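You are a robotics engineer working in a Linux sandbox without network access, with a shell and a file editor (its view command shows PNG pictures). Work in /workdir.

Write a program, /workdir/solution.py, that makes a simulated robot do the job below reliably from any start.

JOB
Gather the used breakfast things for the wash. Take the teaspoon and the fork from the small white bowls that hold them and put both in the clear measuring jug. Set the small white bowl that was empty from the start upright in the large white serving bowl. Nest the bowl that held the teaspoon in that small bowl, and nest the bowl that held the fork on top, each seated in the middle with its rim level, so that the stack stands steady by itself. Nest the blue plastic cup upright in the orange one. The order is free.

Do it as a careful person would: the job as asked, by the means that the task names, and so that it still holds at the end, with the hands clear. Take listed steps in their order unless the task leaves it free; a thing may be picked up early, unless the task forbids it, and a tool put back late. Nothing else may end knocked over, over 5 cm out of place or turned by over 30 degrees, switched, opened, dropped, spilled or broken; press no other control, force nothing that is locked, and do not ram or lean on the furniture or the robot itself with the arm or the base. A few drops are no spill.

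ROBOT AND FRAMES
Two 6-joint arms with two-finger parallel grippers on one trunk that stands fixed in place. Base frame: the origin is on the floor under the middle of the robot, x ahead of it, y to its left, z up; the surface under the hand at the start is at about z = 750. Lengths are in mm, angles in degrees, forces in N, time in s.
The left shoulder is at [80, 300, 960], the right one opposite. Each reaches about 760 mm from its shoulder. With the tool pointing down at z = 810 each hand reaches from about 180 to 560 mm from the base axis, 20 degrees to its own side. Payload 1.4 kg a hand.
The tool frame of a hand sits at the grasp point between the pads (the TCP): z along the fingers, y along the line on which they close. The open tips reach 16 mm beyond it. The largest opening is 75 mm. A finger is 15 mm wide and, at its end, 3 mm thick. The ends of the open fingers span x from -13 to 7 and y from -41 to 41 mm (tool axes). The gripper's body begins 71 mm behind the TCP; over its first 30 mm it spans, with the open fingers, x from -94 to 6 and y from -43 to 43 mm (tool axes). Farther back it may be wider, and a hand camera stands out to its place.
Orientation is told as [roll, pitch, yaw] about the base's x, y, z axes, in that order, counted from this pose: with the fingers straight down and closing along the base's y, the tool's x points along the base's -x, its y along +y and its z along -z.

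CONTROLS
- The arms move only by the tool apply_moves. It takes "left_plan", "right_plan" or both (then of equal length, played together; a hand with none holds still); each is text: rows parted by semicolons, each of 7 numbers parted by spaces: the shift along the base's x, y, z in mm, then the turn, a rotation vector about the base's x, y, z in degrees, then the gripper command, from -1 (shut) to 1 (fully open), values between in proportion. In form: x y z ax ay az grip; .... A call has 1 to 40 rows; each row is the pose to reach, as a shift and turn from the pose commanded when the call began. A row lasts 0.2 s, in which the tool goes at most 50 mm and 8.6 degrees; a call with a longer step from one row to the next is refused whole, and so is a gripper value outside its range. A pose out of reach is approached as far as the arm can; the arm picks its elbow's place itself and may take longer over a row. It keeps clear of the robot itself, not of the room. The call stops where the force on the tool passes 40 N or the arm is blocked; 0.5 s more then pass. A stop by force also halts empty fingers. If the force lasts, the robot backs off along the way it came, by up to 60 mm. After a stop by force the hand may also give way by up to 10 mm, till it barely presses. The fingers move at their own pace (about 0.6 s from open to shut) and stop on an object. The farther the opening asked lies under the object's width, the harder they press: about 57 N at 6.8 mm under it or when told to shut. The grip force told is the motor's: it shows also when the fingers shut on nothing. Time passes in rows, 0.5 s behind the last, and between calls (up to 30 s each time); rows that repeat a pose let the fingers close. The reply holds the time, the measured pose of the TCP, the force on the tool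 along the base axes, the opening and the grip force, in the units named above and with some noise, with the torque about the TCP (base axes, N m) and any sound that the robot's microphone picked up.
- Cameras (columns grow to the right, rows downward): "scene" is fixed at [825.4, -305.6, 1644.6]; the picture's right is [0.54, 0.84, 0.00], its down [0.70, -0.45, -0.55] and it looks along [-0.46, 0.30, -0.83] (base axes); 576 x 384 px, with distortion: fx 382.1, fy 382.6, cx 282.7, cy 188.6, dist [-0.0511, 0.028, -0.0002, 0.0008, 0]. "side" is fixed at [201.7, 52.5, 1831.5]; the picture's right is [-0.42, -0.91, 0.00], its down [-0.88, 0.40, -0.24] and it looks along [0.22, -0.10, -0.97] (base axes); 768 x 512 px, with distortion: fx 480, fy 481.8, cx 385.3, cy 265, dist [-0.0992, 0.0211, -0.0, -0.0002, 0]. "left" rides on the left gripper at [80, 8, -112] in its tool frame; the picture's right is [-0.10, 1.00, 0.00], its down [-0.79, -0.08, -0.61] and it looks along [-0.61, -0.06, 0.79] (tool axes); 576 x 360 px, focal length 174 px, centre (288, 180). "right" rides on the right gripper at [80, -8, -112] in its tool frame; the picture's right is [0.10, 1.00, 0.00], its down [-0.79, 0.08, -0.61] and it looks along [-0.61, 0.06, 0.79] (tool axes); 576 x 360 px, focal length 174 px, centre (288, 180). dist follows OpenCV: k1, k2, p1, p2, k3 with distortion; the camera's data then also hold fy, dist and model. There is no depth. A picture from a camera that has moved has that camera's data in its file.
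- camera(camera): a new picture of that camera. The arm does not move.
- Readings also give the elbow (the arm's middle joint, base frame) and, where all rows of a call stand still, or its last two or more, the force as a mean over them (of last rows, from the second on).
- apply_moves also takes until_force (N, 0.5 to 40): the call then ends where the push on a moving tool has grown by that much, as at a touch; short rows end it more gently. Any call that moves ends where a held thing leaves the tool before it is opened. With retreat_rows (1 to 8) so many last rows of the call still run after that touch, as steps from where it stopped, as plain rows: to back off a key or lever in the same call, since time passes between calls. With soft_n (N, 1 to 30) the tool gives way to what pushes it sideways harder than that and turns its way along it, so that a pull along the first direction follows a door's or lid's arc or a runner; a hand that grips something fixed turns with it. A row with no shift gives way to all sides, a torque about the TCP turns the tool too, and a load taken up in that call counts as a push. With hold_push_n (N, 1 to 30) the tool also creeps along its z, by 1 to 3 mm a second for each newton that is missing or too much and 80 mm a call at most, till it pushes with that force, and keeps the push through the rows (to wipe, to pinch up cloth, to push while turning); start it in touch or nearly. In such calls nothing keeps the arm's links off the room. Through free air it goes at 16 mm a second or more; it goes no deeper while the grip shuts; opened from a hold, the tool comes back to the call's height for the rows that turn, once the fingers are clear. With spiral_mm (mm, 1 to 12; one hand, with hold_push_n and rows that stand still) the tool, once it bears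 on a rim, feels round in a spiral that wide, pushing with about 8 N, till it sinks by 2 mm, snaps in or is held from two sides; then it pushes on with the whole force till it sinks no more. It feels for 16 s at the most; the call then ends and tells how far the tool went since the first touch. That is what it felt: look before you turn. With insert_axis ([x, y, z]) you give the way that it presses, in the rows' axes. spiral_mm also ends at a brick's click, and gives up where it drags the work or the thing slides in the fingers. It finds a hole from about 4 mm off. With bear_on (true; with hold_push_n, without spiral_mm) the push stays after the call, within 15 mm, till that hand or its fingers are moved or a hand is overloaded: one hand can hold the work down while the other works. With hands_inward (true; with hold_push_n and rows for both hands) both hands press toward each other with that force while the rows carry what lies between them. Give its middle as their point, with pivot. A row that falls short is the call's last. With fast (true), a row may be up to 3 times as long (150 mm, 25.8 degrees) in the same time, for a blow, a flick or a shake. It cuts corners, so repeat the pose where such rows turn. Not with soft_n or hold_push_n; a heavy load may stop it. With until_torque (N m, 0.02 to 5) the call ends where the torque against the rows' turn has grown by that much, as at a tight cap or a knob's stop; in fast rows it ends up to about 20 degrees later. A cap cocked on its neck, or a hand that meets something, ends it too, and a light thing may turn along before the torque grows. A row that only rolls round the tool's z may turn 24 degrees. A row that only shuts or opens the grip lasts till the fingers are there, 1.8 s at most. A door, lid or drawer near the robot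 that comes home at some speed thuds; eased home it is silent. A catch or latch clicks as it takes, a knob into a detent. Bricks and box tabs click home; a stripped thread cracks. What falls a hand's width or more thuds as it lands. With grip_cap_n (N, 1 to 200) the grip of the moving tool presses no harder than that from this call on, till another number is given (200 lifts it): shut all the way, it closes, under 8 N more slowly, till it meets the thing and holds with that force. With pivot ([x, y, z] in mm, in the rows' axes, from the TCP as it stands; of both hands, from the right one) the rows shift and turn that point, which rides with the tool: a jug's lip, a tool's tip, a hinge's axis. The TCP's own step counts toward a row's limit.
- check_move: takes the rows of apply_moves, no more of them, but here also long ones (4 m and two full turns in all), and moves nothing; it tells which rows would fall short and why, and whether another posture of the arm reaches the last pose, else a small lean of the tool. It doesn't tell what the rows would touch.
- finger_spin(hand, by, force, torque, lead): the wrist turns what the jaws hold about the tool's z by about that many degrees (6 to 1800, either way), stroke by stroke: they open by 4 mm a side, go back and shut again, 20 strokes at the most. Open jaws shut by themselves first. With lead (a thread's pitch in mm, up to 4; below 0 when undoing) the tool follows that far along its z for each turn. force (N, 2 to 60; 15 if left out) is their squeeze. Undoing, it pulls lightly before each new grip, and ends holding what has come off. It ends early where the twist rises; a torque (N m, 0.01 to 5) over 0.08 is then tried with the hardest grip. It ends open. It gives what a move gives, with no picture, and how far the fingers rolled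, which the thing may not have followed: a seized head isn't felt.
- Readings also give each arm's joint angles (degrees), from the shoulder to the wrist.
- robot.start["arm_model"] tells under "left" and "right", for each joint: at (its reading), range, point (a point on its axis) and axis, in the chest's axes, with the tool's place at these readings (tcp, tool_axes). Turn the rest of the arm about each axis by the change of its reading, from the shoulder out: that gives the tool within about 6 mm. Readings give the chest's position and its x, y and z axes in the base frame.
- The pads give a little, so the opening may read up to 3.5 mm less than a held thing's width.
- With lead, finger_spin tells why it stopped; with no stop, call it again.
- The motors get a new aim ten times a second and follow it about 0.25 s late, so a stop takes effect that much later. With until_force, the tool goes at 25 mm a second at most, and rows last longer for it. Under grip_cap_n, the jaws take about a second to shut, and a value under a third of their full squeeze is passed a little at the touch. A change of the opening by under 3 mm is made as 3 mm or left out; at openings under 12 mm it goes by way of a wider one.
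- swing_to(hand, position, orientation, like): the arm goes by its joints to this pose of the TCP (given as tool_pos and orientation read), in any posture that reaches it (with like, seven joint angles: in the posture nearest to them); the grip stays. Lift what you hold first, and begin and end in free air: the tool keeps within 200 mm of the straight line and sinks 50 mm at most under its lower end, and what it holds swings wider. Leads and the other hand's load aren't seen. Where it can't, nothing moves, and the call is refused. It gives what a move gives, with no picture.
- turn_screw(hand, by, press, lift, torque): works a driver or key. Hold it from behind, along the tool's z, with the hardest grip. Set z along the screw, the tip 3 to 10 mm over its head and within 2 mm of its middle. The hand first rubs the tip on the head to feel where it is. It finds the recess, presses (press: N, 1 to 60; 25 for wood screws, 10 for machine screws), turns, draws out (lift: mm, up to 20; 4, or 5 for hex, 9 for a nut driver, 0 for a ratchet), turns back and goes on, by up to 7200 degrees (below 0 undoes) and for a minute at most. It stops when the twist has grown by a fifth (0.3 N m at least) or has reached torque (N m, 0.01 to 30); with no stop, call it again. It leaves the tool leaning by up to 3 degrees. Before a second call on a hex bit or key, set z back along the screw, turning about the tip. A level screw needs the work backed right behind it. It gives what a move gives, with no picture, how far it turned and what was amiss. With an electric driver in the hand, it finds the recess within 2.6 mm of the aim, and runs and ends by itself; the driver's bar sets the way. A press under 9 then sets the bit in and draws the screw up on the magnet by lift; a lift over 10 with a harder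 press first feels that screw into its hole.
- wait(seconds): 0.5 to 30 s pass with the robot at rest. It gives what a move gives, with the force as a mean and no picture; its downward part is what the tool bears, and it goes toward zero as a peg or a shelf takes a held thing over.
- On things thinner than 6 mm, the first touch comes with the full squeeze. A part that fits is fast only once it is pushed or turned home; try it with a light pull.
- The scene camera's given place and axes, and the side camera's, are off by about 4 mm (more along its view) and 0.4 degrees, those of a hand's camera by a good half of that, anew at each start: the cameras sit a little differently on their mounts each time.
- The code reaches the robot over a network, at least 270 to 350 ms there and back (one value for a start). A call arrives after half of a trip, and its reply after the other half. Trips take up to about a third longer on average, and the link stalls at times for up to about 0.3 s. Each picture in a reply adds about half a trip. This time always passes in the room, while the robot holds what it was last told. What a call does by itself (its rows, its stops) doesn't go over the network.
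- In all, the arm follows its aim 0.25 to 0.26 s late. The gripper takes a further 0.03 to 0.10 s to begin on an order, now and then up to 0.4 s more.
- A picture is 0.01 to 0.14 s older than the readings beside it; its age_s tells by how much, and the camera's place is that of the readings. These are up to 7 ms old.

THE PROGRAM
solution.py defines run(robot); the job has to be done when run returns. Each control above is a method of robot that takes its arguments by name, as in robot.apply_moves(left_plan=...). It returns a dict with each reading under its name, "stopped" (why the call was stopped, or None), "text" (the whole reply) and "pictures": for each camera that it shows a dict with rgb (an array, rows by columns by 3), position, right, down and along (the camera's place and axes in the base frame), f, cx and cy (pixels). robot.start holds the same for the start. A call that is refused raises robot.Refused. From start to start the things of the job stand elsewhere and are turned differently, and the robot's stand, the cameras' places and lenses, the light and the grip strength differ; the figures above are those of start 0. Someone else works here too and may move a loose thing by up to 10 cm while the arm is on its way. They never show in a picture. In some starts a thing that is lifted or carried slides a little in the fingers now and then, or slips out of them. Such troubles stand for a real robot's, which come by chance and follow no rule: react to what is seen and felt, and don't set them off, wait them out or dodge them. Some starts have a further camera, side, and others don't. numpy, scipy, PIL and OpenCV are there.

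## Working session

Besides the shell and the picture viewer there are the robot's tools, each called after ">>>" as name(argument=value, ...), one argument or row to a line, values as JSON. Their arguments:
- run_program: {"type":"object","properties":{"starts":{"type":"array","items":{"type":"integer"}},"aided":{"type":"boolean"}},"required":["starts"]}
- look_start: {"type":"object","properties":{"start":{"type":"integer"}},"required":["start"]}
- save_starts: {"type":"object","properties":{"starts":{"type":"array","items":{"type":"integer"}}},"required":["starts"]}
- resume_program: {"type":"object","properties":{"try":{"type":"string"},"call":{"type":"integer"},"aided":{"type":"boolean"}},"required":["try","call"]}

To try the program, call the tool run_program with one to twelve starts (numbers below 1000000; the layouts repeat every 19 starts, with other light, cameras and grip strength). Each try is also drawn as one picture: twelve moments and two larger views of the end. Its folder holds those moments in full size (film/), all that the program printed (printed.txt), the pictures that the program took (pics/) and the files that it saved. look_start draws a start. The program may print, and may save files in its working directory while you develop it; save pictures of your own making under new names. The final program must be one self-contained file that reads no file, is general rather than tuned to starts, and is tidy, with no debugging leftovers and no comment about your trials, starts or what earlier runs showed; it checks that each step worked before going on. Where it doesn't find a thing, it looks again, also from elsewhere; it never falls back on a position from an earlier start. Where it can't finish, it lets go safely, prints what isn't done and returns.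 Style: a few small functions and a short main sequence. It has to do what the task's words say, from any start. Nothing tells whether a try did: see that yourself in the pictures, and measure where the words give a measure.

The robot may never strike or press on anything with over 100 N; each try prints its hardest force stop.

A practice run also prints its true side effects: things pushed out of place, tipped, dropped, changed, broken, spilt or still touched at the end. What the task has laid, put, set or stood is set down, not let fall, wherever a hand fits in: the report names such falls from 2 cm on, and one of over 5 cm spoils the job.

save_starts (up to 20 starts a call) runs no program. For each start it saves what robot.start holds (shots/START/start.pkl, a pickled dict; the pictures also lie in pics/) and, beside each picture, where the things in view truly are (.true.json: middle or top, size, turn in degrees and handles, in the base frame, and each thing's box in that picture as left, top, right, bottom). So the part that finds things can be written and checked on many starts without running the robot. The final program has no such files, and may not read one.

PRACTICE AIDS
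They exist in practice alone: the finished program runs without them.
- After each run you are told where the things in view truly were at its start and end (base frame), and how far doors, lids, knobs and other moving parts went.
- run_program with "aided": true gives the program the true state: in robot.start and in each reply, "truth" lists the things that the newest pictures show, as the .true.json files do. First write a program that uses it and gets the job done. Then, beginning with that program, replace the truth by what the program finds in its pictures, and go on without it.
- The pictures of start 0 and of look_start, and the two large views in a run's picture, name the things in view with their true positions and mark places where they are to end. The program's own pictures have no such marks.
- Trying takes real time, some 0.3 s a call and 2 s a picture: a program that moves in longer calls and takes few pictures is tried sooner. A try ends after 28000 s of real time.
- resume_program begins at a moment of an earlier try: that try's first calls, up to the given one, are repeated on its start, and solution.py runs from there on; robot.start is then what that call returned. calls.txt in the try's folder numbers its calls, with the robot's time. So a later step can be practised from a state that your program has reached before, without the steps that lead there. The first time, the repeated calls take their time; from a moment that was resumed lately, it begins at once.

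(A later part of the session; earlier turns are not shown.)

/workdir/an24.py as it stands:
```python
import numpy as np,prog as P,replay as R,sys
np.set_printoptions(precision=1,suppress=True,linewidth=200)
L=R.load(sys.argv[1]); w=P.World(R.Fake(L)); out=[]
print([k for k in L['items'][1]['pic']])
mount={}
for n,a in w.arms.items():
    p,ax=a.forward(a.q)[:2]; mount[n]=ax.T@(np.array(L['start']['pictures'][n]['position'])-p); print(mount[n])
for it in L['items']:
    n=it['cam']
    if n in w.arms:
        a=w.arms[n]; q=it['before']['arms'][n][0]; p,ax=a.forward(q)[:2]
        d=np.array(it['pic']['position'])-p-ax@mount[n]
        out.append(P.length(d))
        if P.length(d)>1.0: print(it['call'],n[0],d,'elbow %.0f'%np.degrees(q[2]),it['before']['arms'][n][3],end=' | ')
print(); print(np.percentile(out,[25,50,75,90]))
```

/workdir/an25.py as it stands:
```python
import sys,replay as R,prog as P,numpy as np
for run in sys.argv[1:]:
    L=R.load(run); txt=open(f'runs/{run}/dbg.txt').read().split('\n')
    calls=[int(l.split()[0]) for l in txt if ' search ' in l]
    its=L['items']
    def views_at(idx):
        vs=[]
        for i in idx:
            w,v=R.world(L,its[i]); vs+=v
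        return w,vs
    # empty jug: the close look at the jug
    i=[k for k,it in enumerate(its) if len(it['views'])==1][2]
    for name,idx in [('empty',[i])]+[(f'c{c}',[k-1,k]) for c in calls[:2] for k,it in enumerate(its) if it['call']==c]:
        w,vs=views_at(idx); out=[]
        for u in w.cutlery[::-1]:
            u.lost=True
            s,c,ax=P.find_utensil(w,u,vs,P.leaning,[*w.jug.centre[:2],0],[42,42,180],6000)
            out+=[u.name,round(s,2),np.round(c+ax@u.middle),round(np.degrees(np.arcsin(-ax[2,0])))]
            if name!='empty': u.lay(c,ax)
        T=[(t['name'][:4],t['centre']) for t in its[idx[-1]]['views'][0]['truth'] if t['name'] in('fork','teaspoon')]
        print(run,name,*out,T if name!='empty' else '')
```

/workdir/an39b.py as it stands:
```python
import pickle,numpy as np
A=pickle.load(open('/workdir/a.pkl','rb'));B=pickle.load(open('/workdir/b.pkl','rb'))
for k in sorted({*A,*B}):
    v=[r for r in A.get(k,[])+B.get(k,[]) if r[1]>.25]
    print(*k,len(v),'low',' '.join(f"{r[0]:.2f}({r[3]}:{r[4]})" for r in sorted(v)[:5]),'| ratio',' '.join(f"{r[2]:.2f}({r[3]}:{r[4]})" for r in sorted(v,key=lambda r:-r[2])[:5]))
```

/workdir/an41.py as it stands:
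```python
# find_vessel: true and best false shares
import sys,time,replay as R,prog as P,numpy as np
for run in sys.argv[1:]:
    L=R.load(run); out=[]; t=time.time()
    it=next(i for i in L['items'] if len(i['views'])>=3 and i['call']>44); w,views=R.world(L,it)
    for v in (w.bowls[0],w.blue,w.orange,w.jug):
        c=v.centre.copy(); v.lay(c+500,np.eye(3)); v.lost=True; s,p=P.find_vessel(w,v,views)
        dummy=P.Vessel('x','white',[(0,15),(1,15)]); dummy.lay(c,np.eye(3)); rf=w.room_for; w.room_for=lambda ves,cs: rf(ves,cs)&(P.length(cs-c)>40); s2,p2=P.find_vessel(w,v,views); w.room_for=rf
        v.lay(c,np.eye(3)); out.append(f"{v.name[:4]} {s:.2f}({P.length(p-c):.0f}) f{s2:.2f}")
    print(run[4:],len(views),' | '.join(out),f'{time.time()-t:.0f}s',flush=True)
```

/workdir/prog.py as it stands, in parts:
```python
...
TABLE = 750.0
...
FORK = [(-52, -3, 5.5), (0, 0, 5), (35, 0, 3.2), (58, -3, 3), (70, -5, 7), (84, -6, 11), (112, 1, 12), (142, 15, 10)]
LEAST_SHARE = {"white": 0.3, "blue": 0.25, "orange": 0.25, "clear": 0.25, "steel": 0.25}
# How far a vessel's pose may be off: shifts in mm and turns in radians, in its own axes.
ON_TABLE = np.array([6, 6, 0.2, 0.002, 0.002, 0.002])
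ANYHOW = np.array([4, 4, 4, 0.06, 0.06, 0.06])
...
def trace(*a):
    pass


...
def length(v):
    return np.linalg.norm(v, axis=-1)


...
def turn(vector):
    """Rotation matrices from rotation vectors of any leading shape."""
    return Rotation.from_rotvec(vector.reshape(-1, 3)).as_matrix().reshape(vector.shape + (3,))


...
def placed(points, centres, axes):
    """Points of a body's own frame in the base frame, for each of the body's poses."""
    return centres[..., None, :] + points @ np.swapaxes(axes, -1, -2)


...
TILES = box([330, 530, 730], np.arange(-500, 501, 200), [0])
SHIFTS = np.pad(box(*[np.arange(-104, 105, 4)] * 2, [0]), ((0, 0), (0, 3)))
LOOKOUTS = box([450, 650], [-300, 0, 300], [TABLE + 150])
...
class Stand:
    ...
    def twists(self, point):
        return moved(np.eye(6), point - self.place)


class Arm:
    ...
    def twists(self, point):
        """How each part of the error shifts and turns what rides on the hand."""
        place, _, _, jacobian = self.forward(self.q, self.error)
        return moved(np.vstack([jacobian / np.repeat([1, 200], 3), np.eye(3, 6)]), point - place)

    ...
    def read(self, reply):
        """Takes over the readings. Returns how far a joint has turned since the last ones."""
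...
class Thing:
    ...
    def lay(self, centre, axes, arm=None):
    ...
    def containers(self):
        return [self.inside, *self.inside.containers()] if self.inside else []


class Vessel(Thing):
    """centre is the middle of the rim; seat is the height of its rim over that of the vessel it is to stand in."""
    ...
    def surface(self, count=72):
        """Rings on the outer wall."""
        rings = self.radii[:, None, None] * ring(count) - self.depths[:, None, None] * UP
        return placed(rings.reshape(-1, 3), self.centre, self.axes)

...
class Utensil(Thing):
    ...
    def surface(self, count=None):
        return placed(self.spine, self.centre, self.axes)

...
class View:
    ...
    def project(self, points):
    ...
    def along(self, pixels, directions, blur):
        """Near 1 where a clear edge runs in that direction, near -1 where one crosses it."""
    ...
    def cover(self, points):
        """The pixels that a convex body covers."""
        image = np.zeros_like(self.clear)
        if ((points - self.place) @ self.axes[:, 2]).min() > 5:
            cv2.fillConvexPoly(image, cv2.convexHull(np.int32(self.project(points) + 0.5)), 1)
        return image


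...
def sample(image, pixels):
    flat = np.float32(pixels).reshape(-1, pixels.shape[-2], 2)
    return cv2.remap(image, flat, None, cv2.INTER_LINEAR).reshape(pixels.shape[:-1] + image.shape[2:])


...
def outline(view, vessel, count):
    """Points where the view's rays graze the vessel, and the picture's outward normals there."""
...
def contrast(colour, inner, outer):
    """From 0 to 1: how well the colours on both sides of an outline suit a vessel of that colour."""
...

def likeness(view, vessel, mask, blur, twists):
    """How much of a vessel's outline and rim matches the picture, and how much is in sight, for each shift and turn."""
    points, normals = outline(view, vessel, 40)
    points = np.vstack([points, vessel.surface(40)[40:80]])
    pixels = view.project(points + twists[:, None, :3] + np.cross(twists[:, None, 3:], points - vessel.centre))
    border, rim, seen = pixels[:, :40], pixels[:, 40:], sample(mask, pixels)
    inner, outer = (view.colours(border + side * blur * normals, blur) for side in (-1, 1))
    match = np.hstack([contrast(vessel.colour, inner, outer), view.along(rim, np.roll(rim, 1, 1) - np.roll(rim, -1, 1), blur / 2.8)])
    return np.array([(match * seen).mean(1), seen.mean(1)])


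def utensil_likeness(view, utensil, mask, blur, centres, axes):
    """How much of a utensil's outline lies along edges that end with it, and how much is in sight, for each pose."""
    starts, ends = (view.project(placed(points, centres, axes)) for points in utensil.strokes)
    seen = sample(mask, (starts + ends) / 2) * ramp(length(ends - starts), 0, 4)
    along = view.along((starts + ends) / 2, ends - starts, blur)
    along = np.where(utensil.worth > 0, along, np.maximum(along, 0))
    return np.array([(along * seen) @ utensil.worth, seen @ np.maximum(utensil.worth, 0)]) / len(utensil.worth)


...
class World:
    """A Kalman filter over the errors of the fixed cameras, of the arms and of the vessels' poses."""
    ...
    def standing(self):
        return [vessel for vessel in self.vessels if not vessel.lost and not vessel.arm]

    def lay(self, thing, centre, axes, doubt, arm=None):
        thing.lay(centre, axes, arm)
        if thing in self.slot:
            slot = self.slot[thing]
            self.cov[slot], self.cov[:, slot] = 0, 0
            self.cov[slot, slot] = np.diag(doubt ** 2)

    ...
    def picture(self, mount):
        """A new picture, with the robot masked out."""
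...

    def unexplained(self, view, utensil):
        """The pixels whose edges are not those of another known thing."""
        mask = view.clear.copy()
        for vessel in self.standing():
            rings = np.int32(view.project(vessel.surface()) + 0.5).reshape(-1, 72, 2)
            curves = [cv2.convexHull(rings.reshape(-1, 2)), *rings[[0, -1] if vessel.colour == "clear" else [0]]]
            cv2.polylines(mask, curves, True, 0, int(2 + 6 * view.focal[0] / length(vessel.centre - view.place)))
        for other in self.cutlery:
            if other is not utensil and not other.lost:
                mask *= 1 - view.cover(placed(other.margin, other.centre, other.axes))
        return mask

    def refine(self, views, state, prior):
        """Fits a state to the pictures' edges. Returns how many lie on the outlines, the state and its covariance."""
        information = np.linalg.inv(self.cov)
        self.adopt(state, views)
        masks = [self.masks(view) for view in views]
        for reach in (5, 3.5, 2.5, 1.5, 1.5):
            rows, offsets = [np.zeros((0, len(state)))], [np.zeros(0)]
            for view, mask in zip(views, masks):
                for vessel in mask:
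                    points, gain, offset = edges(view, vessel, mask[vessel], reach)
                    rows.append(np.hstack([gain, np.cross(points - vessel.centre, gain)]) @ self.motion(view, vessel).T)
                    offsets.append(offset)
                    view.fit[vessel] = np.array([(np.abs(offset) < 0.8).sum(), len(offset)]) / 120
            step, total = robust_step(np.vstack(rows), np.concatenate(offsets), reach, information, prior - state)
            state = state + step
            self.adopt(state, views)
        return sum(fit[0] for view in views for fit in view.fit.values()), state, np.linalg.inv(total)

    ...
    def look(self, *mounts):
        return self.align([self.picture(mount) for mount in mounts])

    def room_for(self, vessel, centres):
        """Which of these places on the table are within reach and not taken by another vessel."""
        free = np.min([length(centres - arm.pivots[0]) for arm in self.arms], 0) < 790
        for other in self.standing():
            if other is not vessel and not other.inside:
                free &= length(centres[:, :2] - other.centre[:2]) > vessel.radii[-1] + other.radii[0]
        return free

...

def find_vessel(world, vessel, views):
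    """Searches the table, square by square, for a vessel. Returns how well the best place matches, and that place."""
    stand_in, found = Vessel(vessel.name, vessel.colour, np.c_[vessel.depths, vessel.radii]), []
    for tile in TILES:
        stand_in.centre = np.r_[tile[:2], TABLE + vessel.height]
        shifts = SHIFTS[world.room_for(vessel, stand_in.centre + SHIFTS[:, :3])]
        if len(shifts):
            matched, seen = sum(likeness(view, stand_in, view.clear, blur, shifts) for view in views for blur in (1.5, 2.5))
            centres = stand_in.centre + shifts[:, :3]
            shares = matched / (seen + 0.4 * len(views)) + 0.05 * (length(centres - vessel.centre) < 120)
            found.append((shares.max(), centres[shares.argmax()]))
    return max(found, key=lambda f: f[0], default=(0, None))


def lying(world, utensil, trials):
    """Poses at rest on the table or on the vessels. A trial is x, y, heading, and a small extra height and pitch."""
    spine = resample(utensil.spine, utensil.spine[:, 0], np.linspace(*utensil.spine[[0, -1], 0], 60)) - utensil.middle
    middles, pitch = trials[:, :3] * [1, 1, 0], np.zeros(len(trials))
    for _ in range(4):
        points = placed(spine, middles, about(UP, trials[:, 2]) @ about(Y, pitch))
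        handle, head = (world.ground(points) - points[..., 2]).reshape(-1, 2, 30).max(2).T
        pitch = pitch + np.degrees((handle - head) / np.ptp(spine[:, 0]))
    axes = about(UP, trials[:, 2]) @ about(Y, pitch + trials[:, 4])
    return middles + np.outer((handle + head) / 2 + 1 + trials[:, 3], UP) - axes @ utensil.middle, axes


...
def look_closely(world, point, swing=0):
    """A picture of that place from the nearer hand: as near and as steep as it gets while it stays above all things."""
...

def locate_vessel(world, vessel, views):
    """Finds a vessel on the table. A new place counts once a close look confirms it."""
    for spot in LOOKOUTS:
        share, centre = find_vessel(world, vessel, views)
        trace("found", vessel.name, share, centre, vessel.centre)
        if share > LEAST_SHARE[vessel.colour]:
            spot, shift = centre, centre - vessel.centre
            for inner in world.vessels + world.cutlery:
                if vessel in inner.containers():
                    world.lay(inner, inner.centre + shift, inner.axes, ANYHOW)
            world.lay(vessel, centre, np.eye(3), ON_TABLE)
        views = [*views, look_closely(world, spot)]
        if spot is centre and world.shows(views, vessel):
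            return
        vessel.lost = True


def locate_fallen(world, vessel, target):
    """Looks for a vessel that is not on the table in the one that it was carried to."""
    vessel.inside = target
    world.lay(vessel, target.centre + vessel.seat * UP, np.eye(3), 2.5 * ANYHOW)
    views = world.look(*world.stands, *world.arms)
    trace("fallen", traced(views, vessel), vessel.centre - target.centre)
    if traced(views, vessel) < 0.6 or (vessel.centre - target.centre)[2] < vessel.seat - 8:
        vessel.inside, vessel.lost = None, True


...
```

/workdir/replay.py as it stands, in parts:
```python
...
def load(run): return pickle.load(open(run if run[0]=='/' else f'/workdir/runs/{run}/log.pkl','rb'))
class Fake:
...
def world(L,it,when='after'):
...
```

```bash
cd /workdir; python3 - <<'E'
s=open('prog.py').read()
old=s[s.index("def likeness(view, vessel"):s.index("def utensil_likeness(")]
new='''def likeness(view, vessel, mask, blur, twists):
    """How much of a vessel's outline and rim matches the picture, and how much is in sight, for each shift and turn."""
    points, normals = outline(view, vessel, 40)
    points = np.vstack([points, vessel.surface(24)[24:48]])
    pixels = view.project(points + twists[:, None, :3] + np.cross(twists[:, None, 3:], points - vessel.centre))
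    border, rim = pixels[:, :40], pixels[:, 40:]
    colours = contrast(vessel.colour, *(view.colours(border + side * blur * normals, blur) for side in (-1, 1)))
    lines = [view.along(curve, np.roll(curve, 1, 1) - np.roll(curve, -1, 1), blur / 2.8) for curve in (border, rim)]
    seen = sample(mask, np.hstack([border, pixels]))
    return np.array([(np.hstack([colours, *lines]) * seen).mean(1), seen.mean(1)])


'''
s=s.replace(old,new)
old=s[s.index("def find_vessel("):s.index("def lying(")]
new='''def find_vessel(world, vessel, views):
    """Searches the table, square by square, for a lost vessel. Returns how well the best place matches, and that place."""
    stand_in, found = Vessel(vessel.name, vessel.colour, np.c_[vessel.depths, vessel.radii]), []
    masks = [world.unexplained(view, vessel) for view in views]
    for tile in TILES:
        stand_in.centre = np.r_[tile[:2], TABLE + vessel.height]
        shifts = SHIFTS[world.room_for(vessel, stand_in.centre + SHIFTS[:, :3])]
        if len(shifts):
            matched, seen = sum(likeness(view, stand_in, mask, 2.5, shifts) for view, mask in zip(views, masks))
            shares = matched / (seen + 0.2 * len(views))
            found.append((shares.max(), stand_in.centre + shifts[shares.argmax(), :3]))
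    return max(found, key=lambda f: f[0])


'''
s=s.replace(old,new)
old=s[s.index("    def unexplained(self"):s.index("    def refine(self")]
new='''    def unexplained(self, view, thing):
        """The pixels whose edges are not those of another known thing, or of what holds or is held by it."""
        mask = view.clear.copy()
        for vessel in self.standing():
            if thing not in [vessel, *vessel.containers()]:
                rings = np.int32(view.project(vessel.surface()) + 0.5).reshape(-1, 72, 2)
                curves = [cv2.convexHull(rings.reshape(-1, 2)), *rings[[0, -1] if vessel.colour == "clear" else [0]]]
                cv2.polylines(mask, curves, True, 0, int(2 + 6 * view.focal[0] / length(vessel.centre - view.place)))
        for other in self.cutlery:
            if other is not thing and not other.lost:
                mask *= 1 - view.cover(placed(other.margin, other.centre, other.axes))
        return mask

'''.replace(", or of what holds or is held by it","")
s=s.replace(old,new)
old=s[s.index("def locate_vessel("):s.index("def locate_fallen(")]
new='''def locate_vessel(world, vessel, views):
    """Finds a vessel on the table. A place counts if it still matches best after a close look at it."""
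    vessel.lost = True
    for spot in LOOKOUTS:
        share, centre = find_vessel(world, vessel, views)
        trace("found", vessel.name, share, centre, vessel.centre)
        if share < LEAST_SHARE[vessel.colour]:
            vessel.lost = True
        elif not vessel.lost and length(centre - vessel.centre) < 15:
            return
        else:
            for inner in world.vessels + world.cutlery:
                if vessel in inner.containers():
                    world.lay(inner, inner.centre + centre - vessel.centre, inner.axes, ANYHOW)
            world.lay(vessel, centre, np.eye(3), ON_TABLE)
        views = [*views, look_closely(world, spot if vessel.lost else centre)]
    vessel.lost = True


'''
s=s.replace(old,new)
s=s.replace('{"white": 0.3, "blue": 0.25, "orange": 0.25, "clear": 0.25, "steel": 0.25}','{"white": 0.38, "blue": 0.28, "orange": 0.25, "clear": 0.18, "steel": 0.25}')
open('prog.py','w').write(s)
E
sed -i "s/it=next(i for i in L\['items'\] if len(i\['views'\])>=3 and i\['call'\]>44); w,views=R.world(L,it)/it=next(i for i in L['items'] if len(i['views'])>=3 and i['call']>44); w,views=R.world(L,it); views=[x for x in views if x.mount.name!='side']/; s/for v in (w.bowls\[0\],/for v in (w.serving,w.bowls[0],/" an41.py
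(OMP_NUM_THREADS=1 python3 an41.py 025_start18 025_start20 025_start23 023_start16 023_start11 023_start13 022_start10 021_start2 > a.txt 2>&1 & OMP_NUM_THREADS=1 python3 an41.py 025_start24 025_start31 025_start33 022_start8 023_start15 022_start7 022_start9 025_start36 > b.txt 2>&1; wait); cat a.txt b.txt; grep -n "initial\|def " an24.py an25.py | head -5
```

```text
start18 3 serv 0.63(2) f0.23 | smal 0.64(1) f0.20 | blue 0.63(2) f0.16 | oran 0.43(0) f0.12 | jug 0.31(1) f0.18 11s
start20 3 serv 0.54(3) f0.18 | smal 0.62(2) f0.22 | blue 0.57(2) f0.15 | oran 0.38(2) f0.14 | jug 0.26(3) f0.22 10s
start23 3 serv 0.66(2) f0.23 | smal 0.55(2) f0.19 | blue 0.54(1) f0.18 | oran 0.42(3) f0.16 | jug 0.34(3) f0.16 11s
start16 3 serv 0.63(2) f0.20 | smal 0.61(2) f0.21 | blue 0.54(3) f0.16 | oran 0.43(2) f0.18 | jug 0.35(2) f0.23 11s
start11 3 serv 0.62(3) f0.15 | smal 0.57(1) f0.20 | blue 0.52(3) f0.19 | oran 0.47(1) f0.23 | jug 0.30(1) f0.20 11s
start13 3 serv 0.61(1) f0.39 | smal 0.65(3) f0.26 | blue 0.48(1) f0.16 | oran 0.39(2) f0.17 | jug 0.35(2) f0.20 11s
start10 3 serv 0.59(1) f0.27 | smal 0.61(1) f0.19 | blue 0.47(1) f0.14 | oran 0.41(1) f0.18 | jug 0.39(4) f0.21 11s
start2 3 serv 0.64(2) f0.20 | smal 0.55(1) f0.23 | blue 0.54(3) f0.17 | oran 0.40(3) f0.21 | jug 0.32(1) f0.18 11s
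start24 3 serv 0.64(2) f0.25 | smal 0.71(2) f0.25 | blue 0.61(2) f0.21 | oran 0.41(2) f0.12 | jug 0.32(4) f0.18 11s
start31 3 serv 0.58(2) f0.18 | smal 0.59(1) f0.20 | blue 0.42(3) f0.19 | oran 0.42(5) f0.20 | jug 0.25(4) f0.21 11s
start33 3 serv 0.55(3) f0.18 | smal 0.70(2) f0.20 | blue 0.61(1) f0.14 | oran 0.45(2) f0.16 | jug 0.32(3) f0.20 11s
start8 3 serv 0.62(2) f0.34 | smal 0.68(1) f0.26 | blue 0.44(2) f0.13 | oran 0.34(1) f0.17 | jug 0.29(6) f0.24 12s
start15 3 serv 0.63(2) f0.28 | smal 0.68(1) f0.23 | blue 0.59(4) f0.24 | oran 0.45(3) f0.16 | jug 0.32(3) f0.21 10s
start7 3 serv 0.65(1) f0.25 | smal 0.71(2) f0.23 | blue 0.60(2) f0.12 | oran 0.46(1) f0.16 | jug 0.34(3) f0.19 11s
start9 3 serv 0.61(1) f0.20 | smal 0.64(0) f0.23 | blue 0.57(2) f0.17 | oran 0.41(0) f0.14 | jug 0.26(4) f0.16 11s
start36 3 serv 0.56(2) f0.18 | smal 0.69(3) f0.21 | blue 0.57(2) f0.13 | oran 0.45(4) f0.22 | jug 0.31(3) f0.23 11s
an25.py:6:    def views_at(idx):
```

```bash
cd /workdir; cat > an43.py <<'E'
# first look of a run, redone from scratch
import sys,time,replay as R,prog as P,numpy as np,cv2
for run in sys.argv[1:]:
    L=R.load(run); it=L['items'][0]; w1,_=R.world(L,next(i for i in L['items'] if i['call']>44)); out=[]
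    for side in ([0,1] if L['side'] else [0]):
        w=P.World(R.Fake(dict(L,side=side)))
        for a,(q,o,seen) in zip(w.arms,it['before']['arms']): a.q=q
        w.robot.pics={v['cam']:dict(v['pic'],rgb=cv2.imdecode(v['pic']['rgb'],1)) for v in it['views']}
        views=[w.picture(s) for s in w.stands]; sh=[]
        for v in [w.serving,*w.bowls]:
            s,c=P.find_vessel(w,v,views); w.lay(v,c,np.eye(3),P.ON_TABLE); sh.append(s)
        views=w.look(*w.stands,*w.arms)
        err=[min(P.length(v.centre-u.centre) for u in w1.vessels[:4] if u.height==v.height) for v in w.vessels[:4]]
        fo=[]
        for k in (4,5,6):
            s,c=P.find_vessel(w,w.vessels[k],views); w.lay(w.vessels[k],c,np.eye(3),P.ON_TABLE); fo.append(f"{s:.2f}({P.length(c-w1.vessels[k].centre):.0f})")
        out.append(f"min{min(sh):.2f} err{max(err):.0f} "+' '.join(f'{x.share(w.vessels[:4]):.1f}' for x in views)+' '+' '.join(fo))
    print(run[4:],' | '.join(out),flush=True)
E
(OMP_NUM_THREADS=1 python3 an43.py 025_start18 025_start20 025_start23 023_start16 023_start11 023_start13 022_start10 021_start2 021_start0 021_start1 022_start3 023_start12 > a.txt 2>&1 & OMP_NUM_THREADS=1 python3 an43.py 025_start24 025_start31 025_start33 022_start8 023_start15 022_start7 022_start9 025_start36 021_start5 022_start6 023_start14 023_start17 > b.txt 2>&1; wait); cat a.txt b.txt
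```

```text
start18 min0.65 err5 0.9 0.9 1.0 0.61(5) 0.46(6) 0.28(3) | min0.51 err1 0.9 1.0 0.9 1.0 0.63(2) 0.47(0) 0.30(1)
start20 min0.52 err2 0.9 0.9 0.9 0.50(5) 0.37(2) 0.26(3)
start23 min0.57 err1 1.0 0.9 0.9 0.60(4) 0.39(3) 0.31(2)
start16 min0.66 err1 1.0 0.9 1.0 0.59(2) 0.44(1) 0.35(3)
start11 min0.62 err2 0.9 0.9 0.9 0.58(2) 0.48(4) 0.32(1)
start13 min0.62 err2 0.9 0.9 1.0 0.51(3) 0.41(3) 0.41(2)
start10 min0.48 err1 0.9 0.9 1.0 0.57(2) 0.42(1) 0.40(4)
start2 min0.66 err1 1.0 0.9 1.0 0.61(3) 0.44(3) 0.34(1)
start0 min0.69 err4 0.9 0.9 1.0 0.63(1) 0.37(4) 0.39(5) | min0.67 err0 0.9 1.0 0.9 1.0 0.64(1) 0.43(1) 0.38(1)
start1 min0.63 err3 0.9 0.9 0.9 0.51(3) 0.41(3) 0.27(2)
start3 min0.68 err2 1.0 0.9 1.0 0.59(2) 0.37(3) 0.32(2) | min0.68 err1 1.0 1.0 0.9 1.0 0.62(2) 0.43(1) 0.32(2)
start12 min0.70 err2 1.0 0.8 1.0 0.56(4) 0.42(3) 0.31(3) | min0.70 err1 1.0 1.0 0.8 1.0 0.58(2) 0.46(3) 0.30(3)
start24 min0.70 err10 1.0 0.9 1.0 0.62(10) 0.40(8) 0.31(12) | min0.57 err1 1.0 1.0 0.9 1.0 0.63(2) 0.44(2) 0.32(4)
start31 min0.67 err2 0.9 0.9 0.9 0.51(0) 0.39(2) 0.27(4)
start33 min0.69 err5 0.9 0.9 0.9 0.60(3) 0.40(5) 0.34(3) | min0.57 err1 0.9 1.0 0.9 0.9 0.60(1) 0.44(2) 0.32(3)
start8 min0.65 err1 0.9 0.9 1.0 0.52(1) 0.35(2) 0.36(3)
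start15 min0.73 err10 1.0 0.9 1.0 0.61(12) 0.38(5) 0.31(11) | min0.60 err2 1.0 1.0 0.9 1.0 0.62(3) 0.45(1) 0.35(3)
start7 min0.70 err3 1.0 0.9 1.0 0.61(2) 0.44(1) 0.33(3)
start9 min0.53 err7 0.9 0.9 0.9 0.57(8) 0.35(8) 0.25(8) | min0.52 err2 0.9 1.0 0.9 0.9 0.61(4) 0.41(4) 0.30(5)
start36 min0.66 err9 0.9 0.9 0.9 0.58(9) 0.43(5) 0.29(9) | min0.54 err3 0.9 1.0 0.9 0.9 0.60(3) 0.46(2) 0.30(3)
start5 min0.68 err1 1.0 0.9 0.9 0.58(1) 0.40(1) 0.32(2)
start6 min0.58 err3 0.9 0.9 1.0 0.63(2) 0.38(2) 0.32(5) | min0.56 err1 0.9 1.0 0.9 1.0 0.64(2) 0.42(2) 0.34(1)
start14 min0.70 err2 1.0 0.9 0.9 0.64(1) 0.38(2) 0.35(2)
start17 min0.65 err3 0.9 0.9 1.0 0.62(4) 0.39(3) 0.28(2)
```

```bash
cd /workdir; (OMP_NUM_THREADS=1 python3 an34.py "[(1,2,900,0)]" > c.txt 2>&1 & OMP_NUM_THREADS=1 python3 an39.py a.pkl 025_start18 025_start20 025_start24 023_start16 022_start7 023_start15 025_start31 022_start8 > a.txt 2>&1; wait); cp a.pkl b.pkl;  cat c.txt | cut -c1-600; sed 's/A.get(k,\[\])+B.get(k,\[\])/A[k]/; s/\[:5\]/[:4]/g' an39b.py | python3 - | grep -v "^stage\|^close"
```

```text
025_start36 296 share 0.92 [417.2 -10.5 793.8] tilt 19 | 025_start20 199 share 0.76 [486.1 240.7 816.7] tilt 4 | 
 (1, 2, 900, 0) ok 55 of 60 bad [(3, 16.5, 11.4, 0.5), (27, 2.0, 3.9, 0.7), (33, 19.9, 7.4, 0.5), (52, 5.9, 4.9, 0.5), (58, 22.8, 13.6, 0.4)] 116s
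put jug 16 low 0.32(31:66) 0.34(31:134) 0.35(24:148) 0.35(20:139) | ratio 1.11(24:148) 1.04(16:136) 1.02(31:66) 1.02(8:66)
put orange 8 low 0.39(31:398) 0.40(24:428) 0.40(8:385) 0.41(20:387) | ratio 1.03(31:398) 1.00(18:459) 1.00(20:387) 1.00(24:428)
put serving 24 low 0.73(16:336) 0.75(20:206) 0.78(7:354) 0.79(31:341) | ratio 1.02(20:206) 1.00(18:240) 1.00(18:311) 1.00(18:377)
review blue 40 low 0.63(8:361) 0.64(8:168) 0.64(8:179) 0.65(31:177) | ratio 1.00(18:109) 1.00(18:121) 1.00(18:351) 1.00(18:428)
review bowl 110 low 0.72(20:8) 0.75(8:8) 0.75(20:100) 0.76(20:112) | ratio 1.00(18:10) 1.00(18:10) 1.00(18:10) 1.00(18:109)
review jug 44 low 0.33(20:112) 0.34(31:109) 0.35(20:100) 0.35(20:171) | ratio 1.04(24:186) 1.03(31:109) 1.02(24:198) 1.02(31:98)
review orange 44 low 0.33(7:441) 0.35(8:415) 0.38(31:428) 0.40(16:427) | ratio 1.03(7:441) 1.03(31:428) 1.02(20:300) 1.01(31:374)
review serving 52 low 0.72(31:8) 0.73(31:177) 0.73(31:166) 0.74(31:109) | ratio 1.00(18:10) 1.00(18:109) 1.00(18:121) 1.00(18:351)
take blue 32 low 0.43(15:409) 0.51(16:385) 0.54(15:406) 0.57(31:386) | ratio 1.06(20:368) 1.02(20:365) 1.00(18:442) 1.00(18:436)
take bowl 175 low 0.01(31:244) 0.04(18:201) 0.37(7:134) 0.49(24:135) | ratio 85.04(31:244) 11.91(18:201) 1.42(7:134) 1.31(24:135)
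```

```bash
cd /workdir; ls; cat sab.py; cat wrap.py; cat solution.py
```

```text
__pycache__
a.pkl
a.txt
aclose.pkl
an1.pkl
an1.py
an10.py
an11.py
an12.py
an13.py
an14.py
an15.py
an16.py
an17.py
an18.py
an19.py
an2.pkl
an2.py
an20.py
an21.py
an22.py
an23.py
an24.py
an25.py
an26.py
an27.py
an28.py
an29.py
an3.py
an30.py
an31.py
an32.py
an33.py
an34.py
an35.py
an36.py
an37.py
an38.py
an39.py
an39b.py
an4.py
an40.py
an41.py
an42.py
an42b.py
an43.py
an5.py
an6.py
an7.py
an8.py
an9.pkl
an9.py
an9.txt
b.pkl
b.txt
bclose.pkl
c.txt
core.py
crop.py
dev.py
devlib.py
held.py
kin.py
last.sh
lay.py
lc.sh
lg.sh
mock.py
mont.py
mv.py
pics
prog.py
prog_lower.py
prog_v1.py
prog_v2.py
prog_v3.py
prog_v4.py
prog_v5.py
replay.py
replay_old.py
runs
sab.py
see.py
shots
show.py
slide.py
solution.py
start0
truth_all.txt
v1.py
vis0.py
vis1.py
viz
wrap.py
SKIP=[]
SAB={}
# dev wrapper: logging around prog.py
import pickle, traceback, sys, time, copy
import numpy as np, cv2
import prog as P
np.set_printoptions(precision=1,suppress=True,linewidth=250,legacy='1.25')
OUT=open('dbg.txt','w',buffering=1); ITEMS=[]; MOVES=[]; G=dict(calls=0,truth=[],last={},all={})
def fmt(a): return (f'{a:.2f}' if abs(a)<2 else f'{a:.1f}') if isinstance(a,float) else '['+' '.join(fmt(x) for x in a)+']' if isinstance(a,(list,tuple)) else str(a)
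def say(*a): print(G['calls'],*[fmt(x) for x in a],file=OUT)
P.trace=say
NAMES=('teaspoon','fork','cereal bowl','serving bowl','plastic cup','measuring jug')
class Spy:
    def __init__(s,robot,side): 
        s.r=robot; s.start=dict(robot.start); s.Refused=robot.Refused
        s.start['pictures']={k:v for k,v in robot.start['pictures'].items() if side or k!='side'}
        s.start.pop('truth',None)
    def __getattr__(s,n):
        def f(**k):
            r=getattr(s.r,n)(**k); G['calls']+=1
            if n=='apply_moves': MOVES.append((G['calls'],k,{a:b for a,b in r.items() if a not in('pictures','truth')}))
            if r.get('stopped'): say('STOP',r['stopped'][:150])
            for line in r['text'].split('\n'):
                if 'sound' in line or 'heard' in line or 'short' in line: say('TEXT',line[:200])
            if n=='camera':
                G['pic']=dict(r['pictures'][k['camera']]); G['pic']['rgb']=cv2.imencode('.png',np.asarray(G['pic']['rgb']),[cv2.IMWRITE_PNG_COMPRESSION,1])[1]; G['truth']=[t for t in r.get('truth') or [] if 'centre' in t and t['name'] in NAMES]
                ch=[t for t in G['truth'] if (t['name'],tuple(t['centre']),t['tilt']) not in G['last']]
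                for t in ch: G['last'][(t['name'],tuple(t['centre']),t['tilt'])]=1
                if ch: say('      T',*[f"{t['name'][:5]}{[int(x) for x in t['centre']]} y{t['yaw']:.0f} t{t['tilt']} z{int(t['foot_top_z'][0])}".replace(', ',',') for t in ch])
            return r
        return f
def things(w):
    if 'list' not in G: G['list']=w.vessels+w.cutlery
    return G['list']
def snap(w):
    T=things(w); ix=lambda t: None if t is None else T.index(t)
    return dict(state=w.state(),cov=w.cov.astype(np.float32),arms=[(a.q,a.opening,a.seen_at) for a in w.arms],
        things=[(t.laid,t.arm and w.arms.index(t.arm),ix(t.inside),getattr(t,'seat',None),t.lost) for t in T])
def run(robot,main=None,side=None):
    import os
    if side is None: side=int(os.getcwd().split('start')[-1])%3==0
    spy=Spy(robot,side); pic=P.World.picture; look=P.World.look
    def pic2(w,mount):
        v=pic(w,mount); things(w); G['world']=w
        v.item=dict(cam=mount.name,pic=G['pic'],truth=G['truth'],call=G['calls']); return v
    def look2(w,*mounts):
        before=snap(w); p0=[a.pose()[0] for a in w.arms]; views=look(w,*mounts)
        ITEMS.append(dict(call=G['calls'],before=before,after=snap(w),views=[v.item for v in views]))
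        out=[]
        for v in views:
            a=v.mount; out+=[a.name[:2]+('' if v.good else ' BAD')]
            if a in w.arms and len(views)<4 and a is mounts[0]: out+=[a.pose()[0],'d',a.pose()[0]-p0[w.arms.index(a)],'o',a.opening]
            out+=[f"{v.share(w.standing()):.2f}"]+[f"h{v.share([t]):.2f}" for t in w.vessels if t.arm]
        say('   look',*out)
        return views
    P.World.picture=pic2; P.World.look=look2
    sabotage(int(os.getcwd().split('start')[-1]))
    t0=time.process_time()
    try: (main or P.run)(spy)
    except Exception: say(traceback.format_exc()[-1500:]); print('EXCEPTION',traceback.format_exc()[-200:])
    import resource; say('cpu',time.process_time()-t0,'MB',resource.getrusage(0).ru_maxrss//1000)
    summary(spy)
    pickle.dump(dict(start=robot.start,items=ITEMS,moves=MOVES,side=side),open('log.pkl','wb'))

def summary(spy):
    out=open('dbg.txt').read()
    print('calls',G['calls'],'BAD',out.count('BAD'),'stops',out.count('STOP'),'|',' '.join(l.replace('TROUBLE the','')[:48] for l in out.split('\n') if 'TROUBLE' in l)[:260])

def sabotage(start):
    """sab.py: SAB={start:[(name,dx,dy,dz,yaw)], STOP={start:name}}: let the thing fall after it was taken"""
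    import sab
    todo=list(sab.SAB.get(start,[])); take=P.take; bring=P.bring
    def take2(w,thing,target):
        take(w,thing,target); ev=next((e for e in todo if e[0]==thing.name),None)
        if ev:
            todo.remove(ev); a=thing.arm; p,ax=P.tool_pose(thing.hold(),*thing.home); ax=P.about(P.UP,float(ev[4]))@ax
            a.line(p+[ev[1],ev[2],90],ax); a.line(p+ev[1:4],ax); say('SABOTAGE',*ev); a.jaws(22); a.line(a.pose()[0]+30*P.UP); a.jaws(0)
    def bring2(w,thing,target):
        if thing.name in sab.SKIP: return True
        return bring(w,thing,target)
    P.take=take2; P.bring=bring2
import sys
sys.path.insert(0,'/workdir')
import wrap
def run(robot): wrap.run(robot)
```

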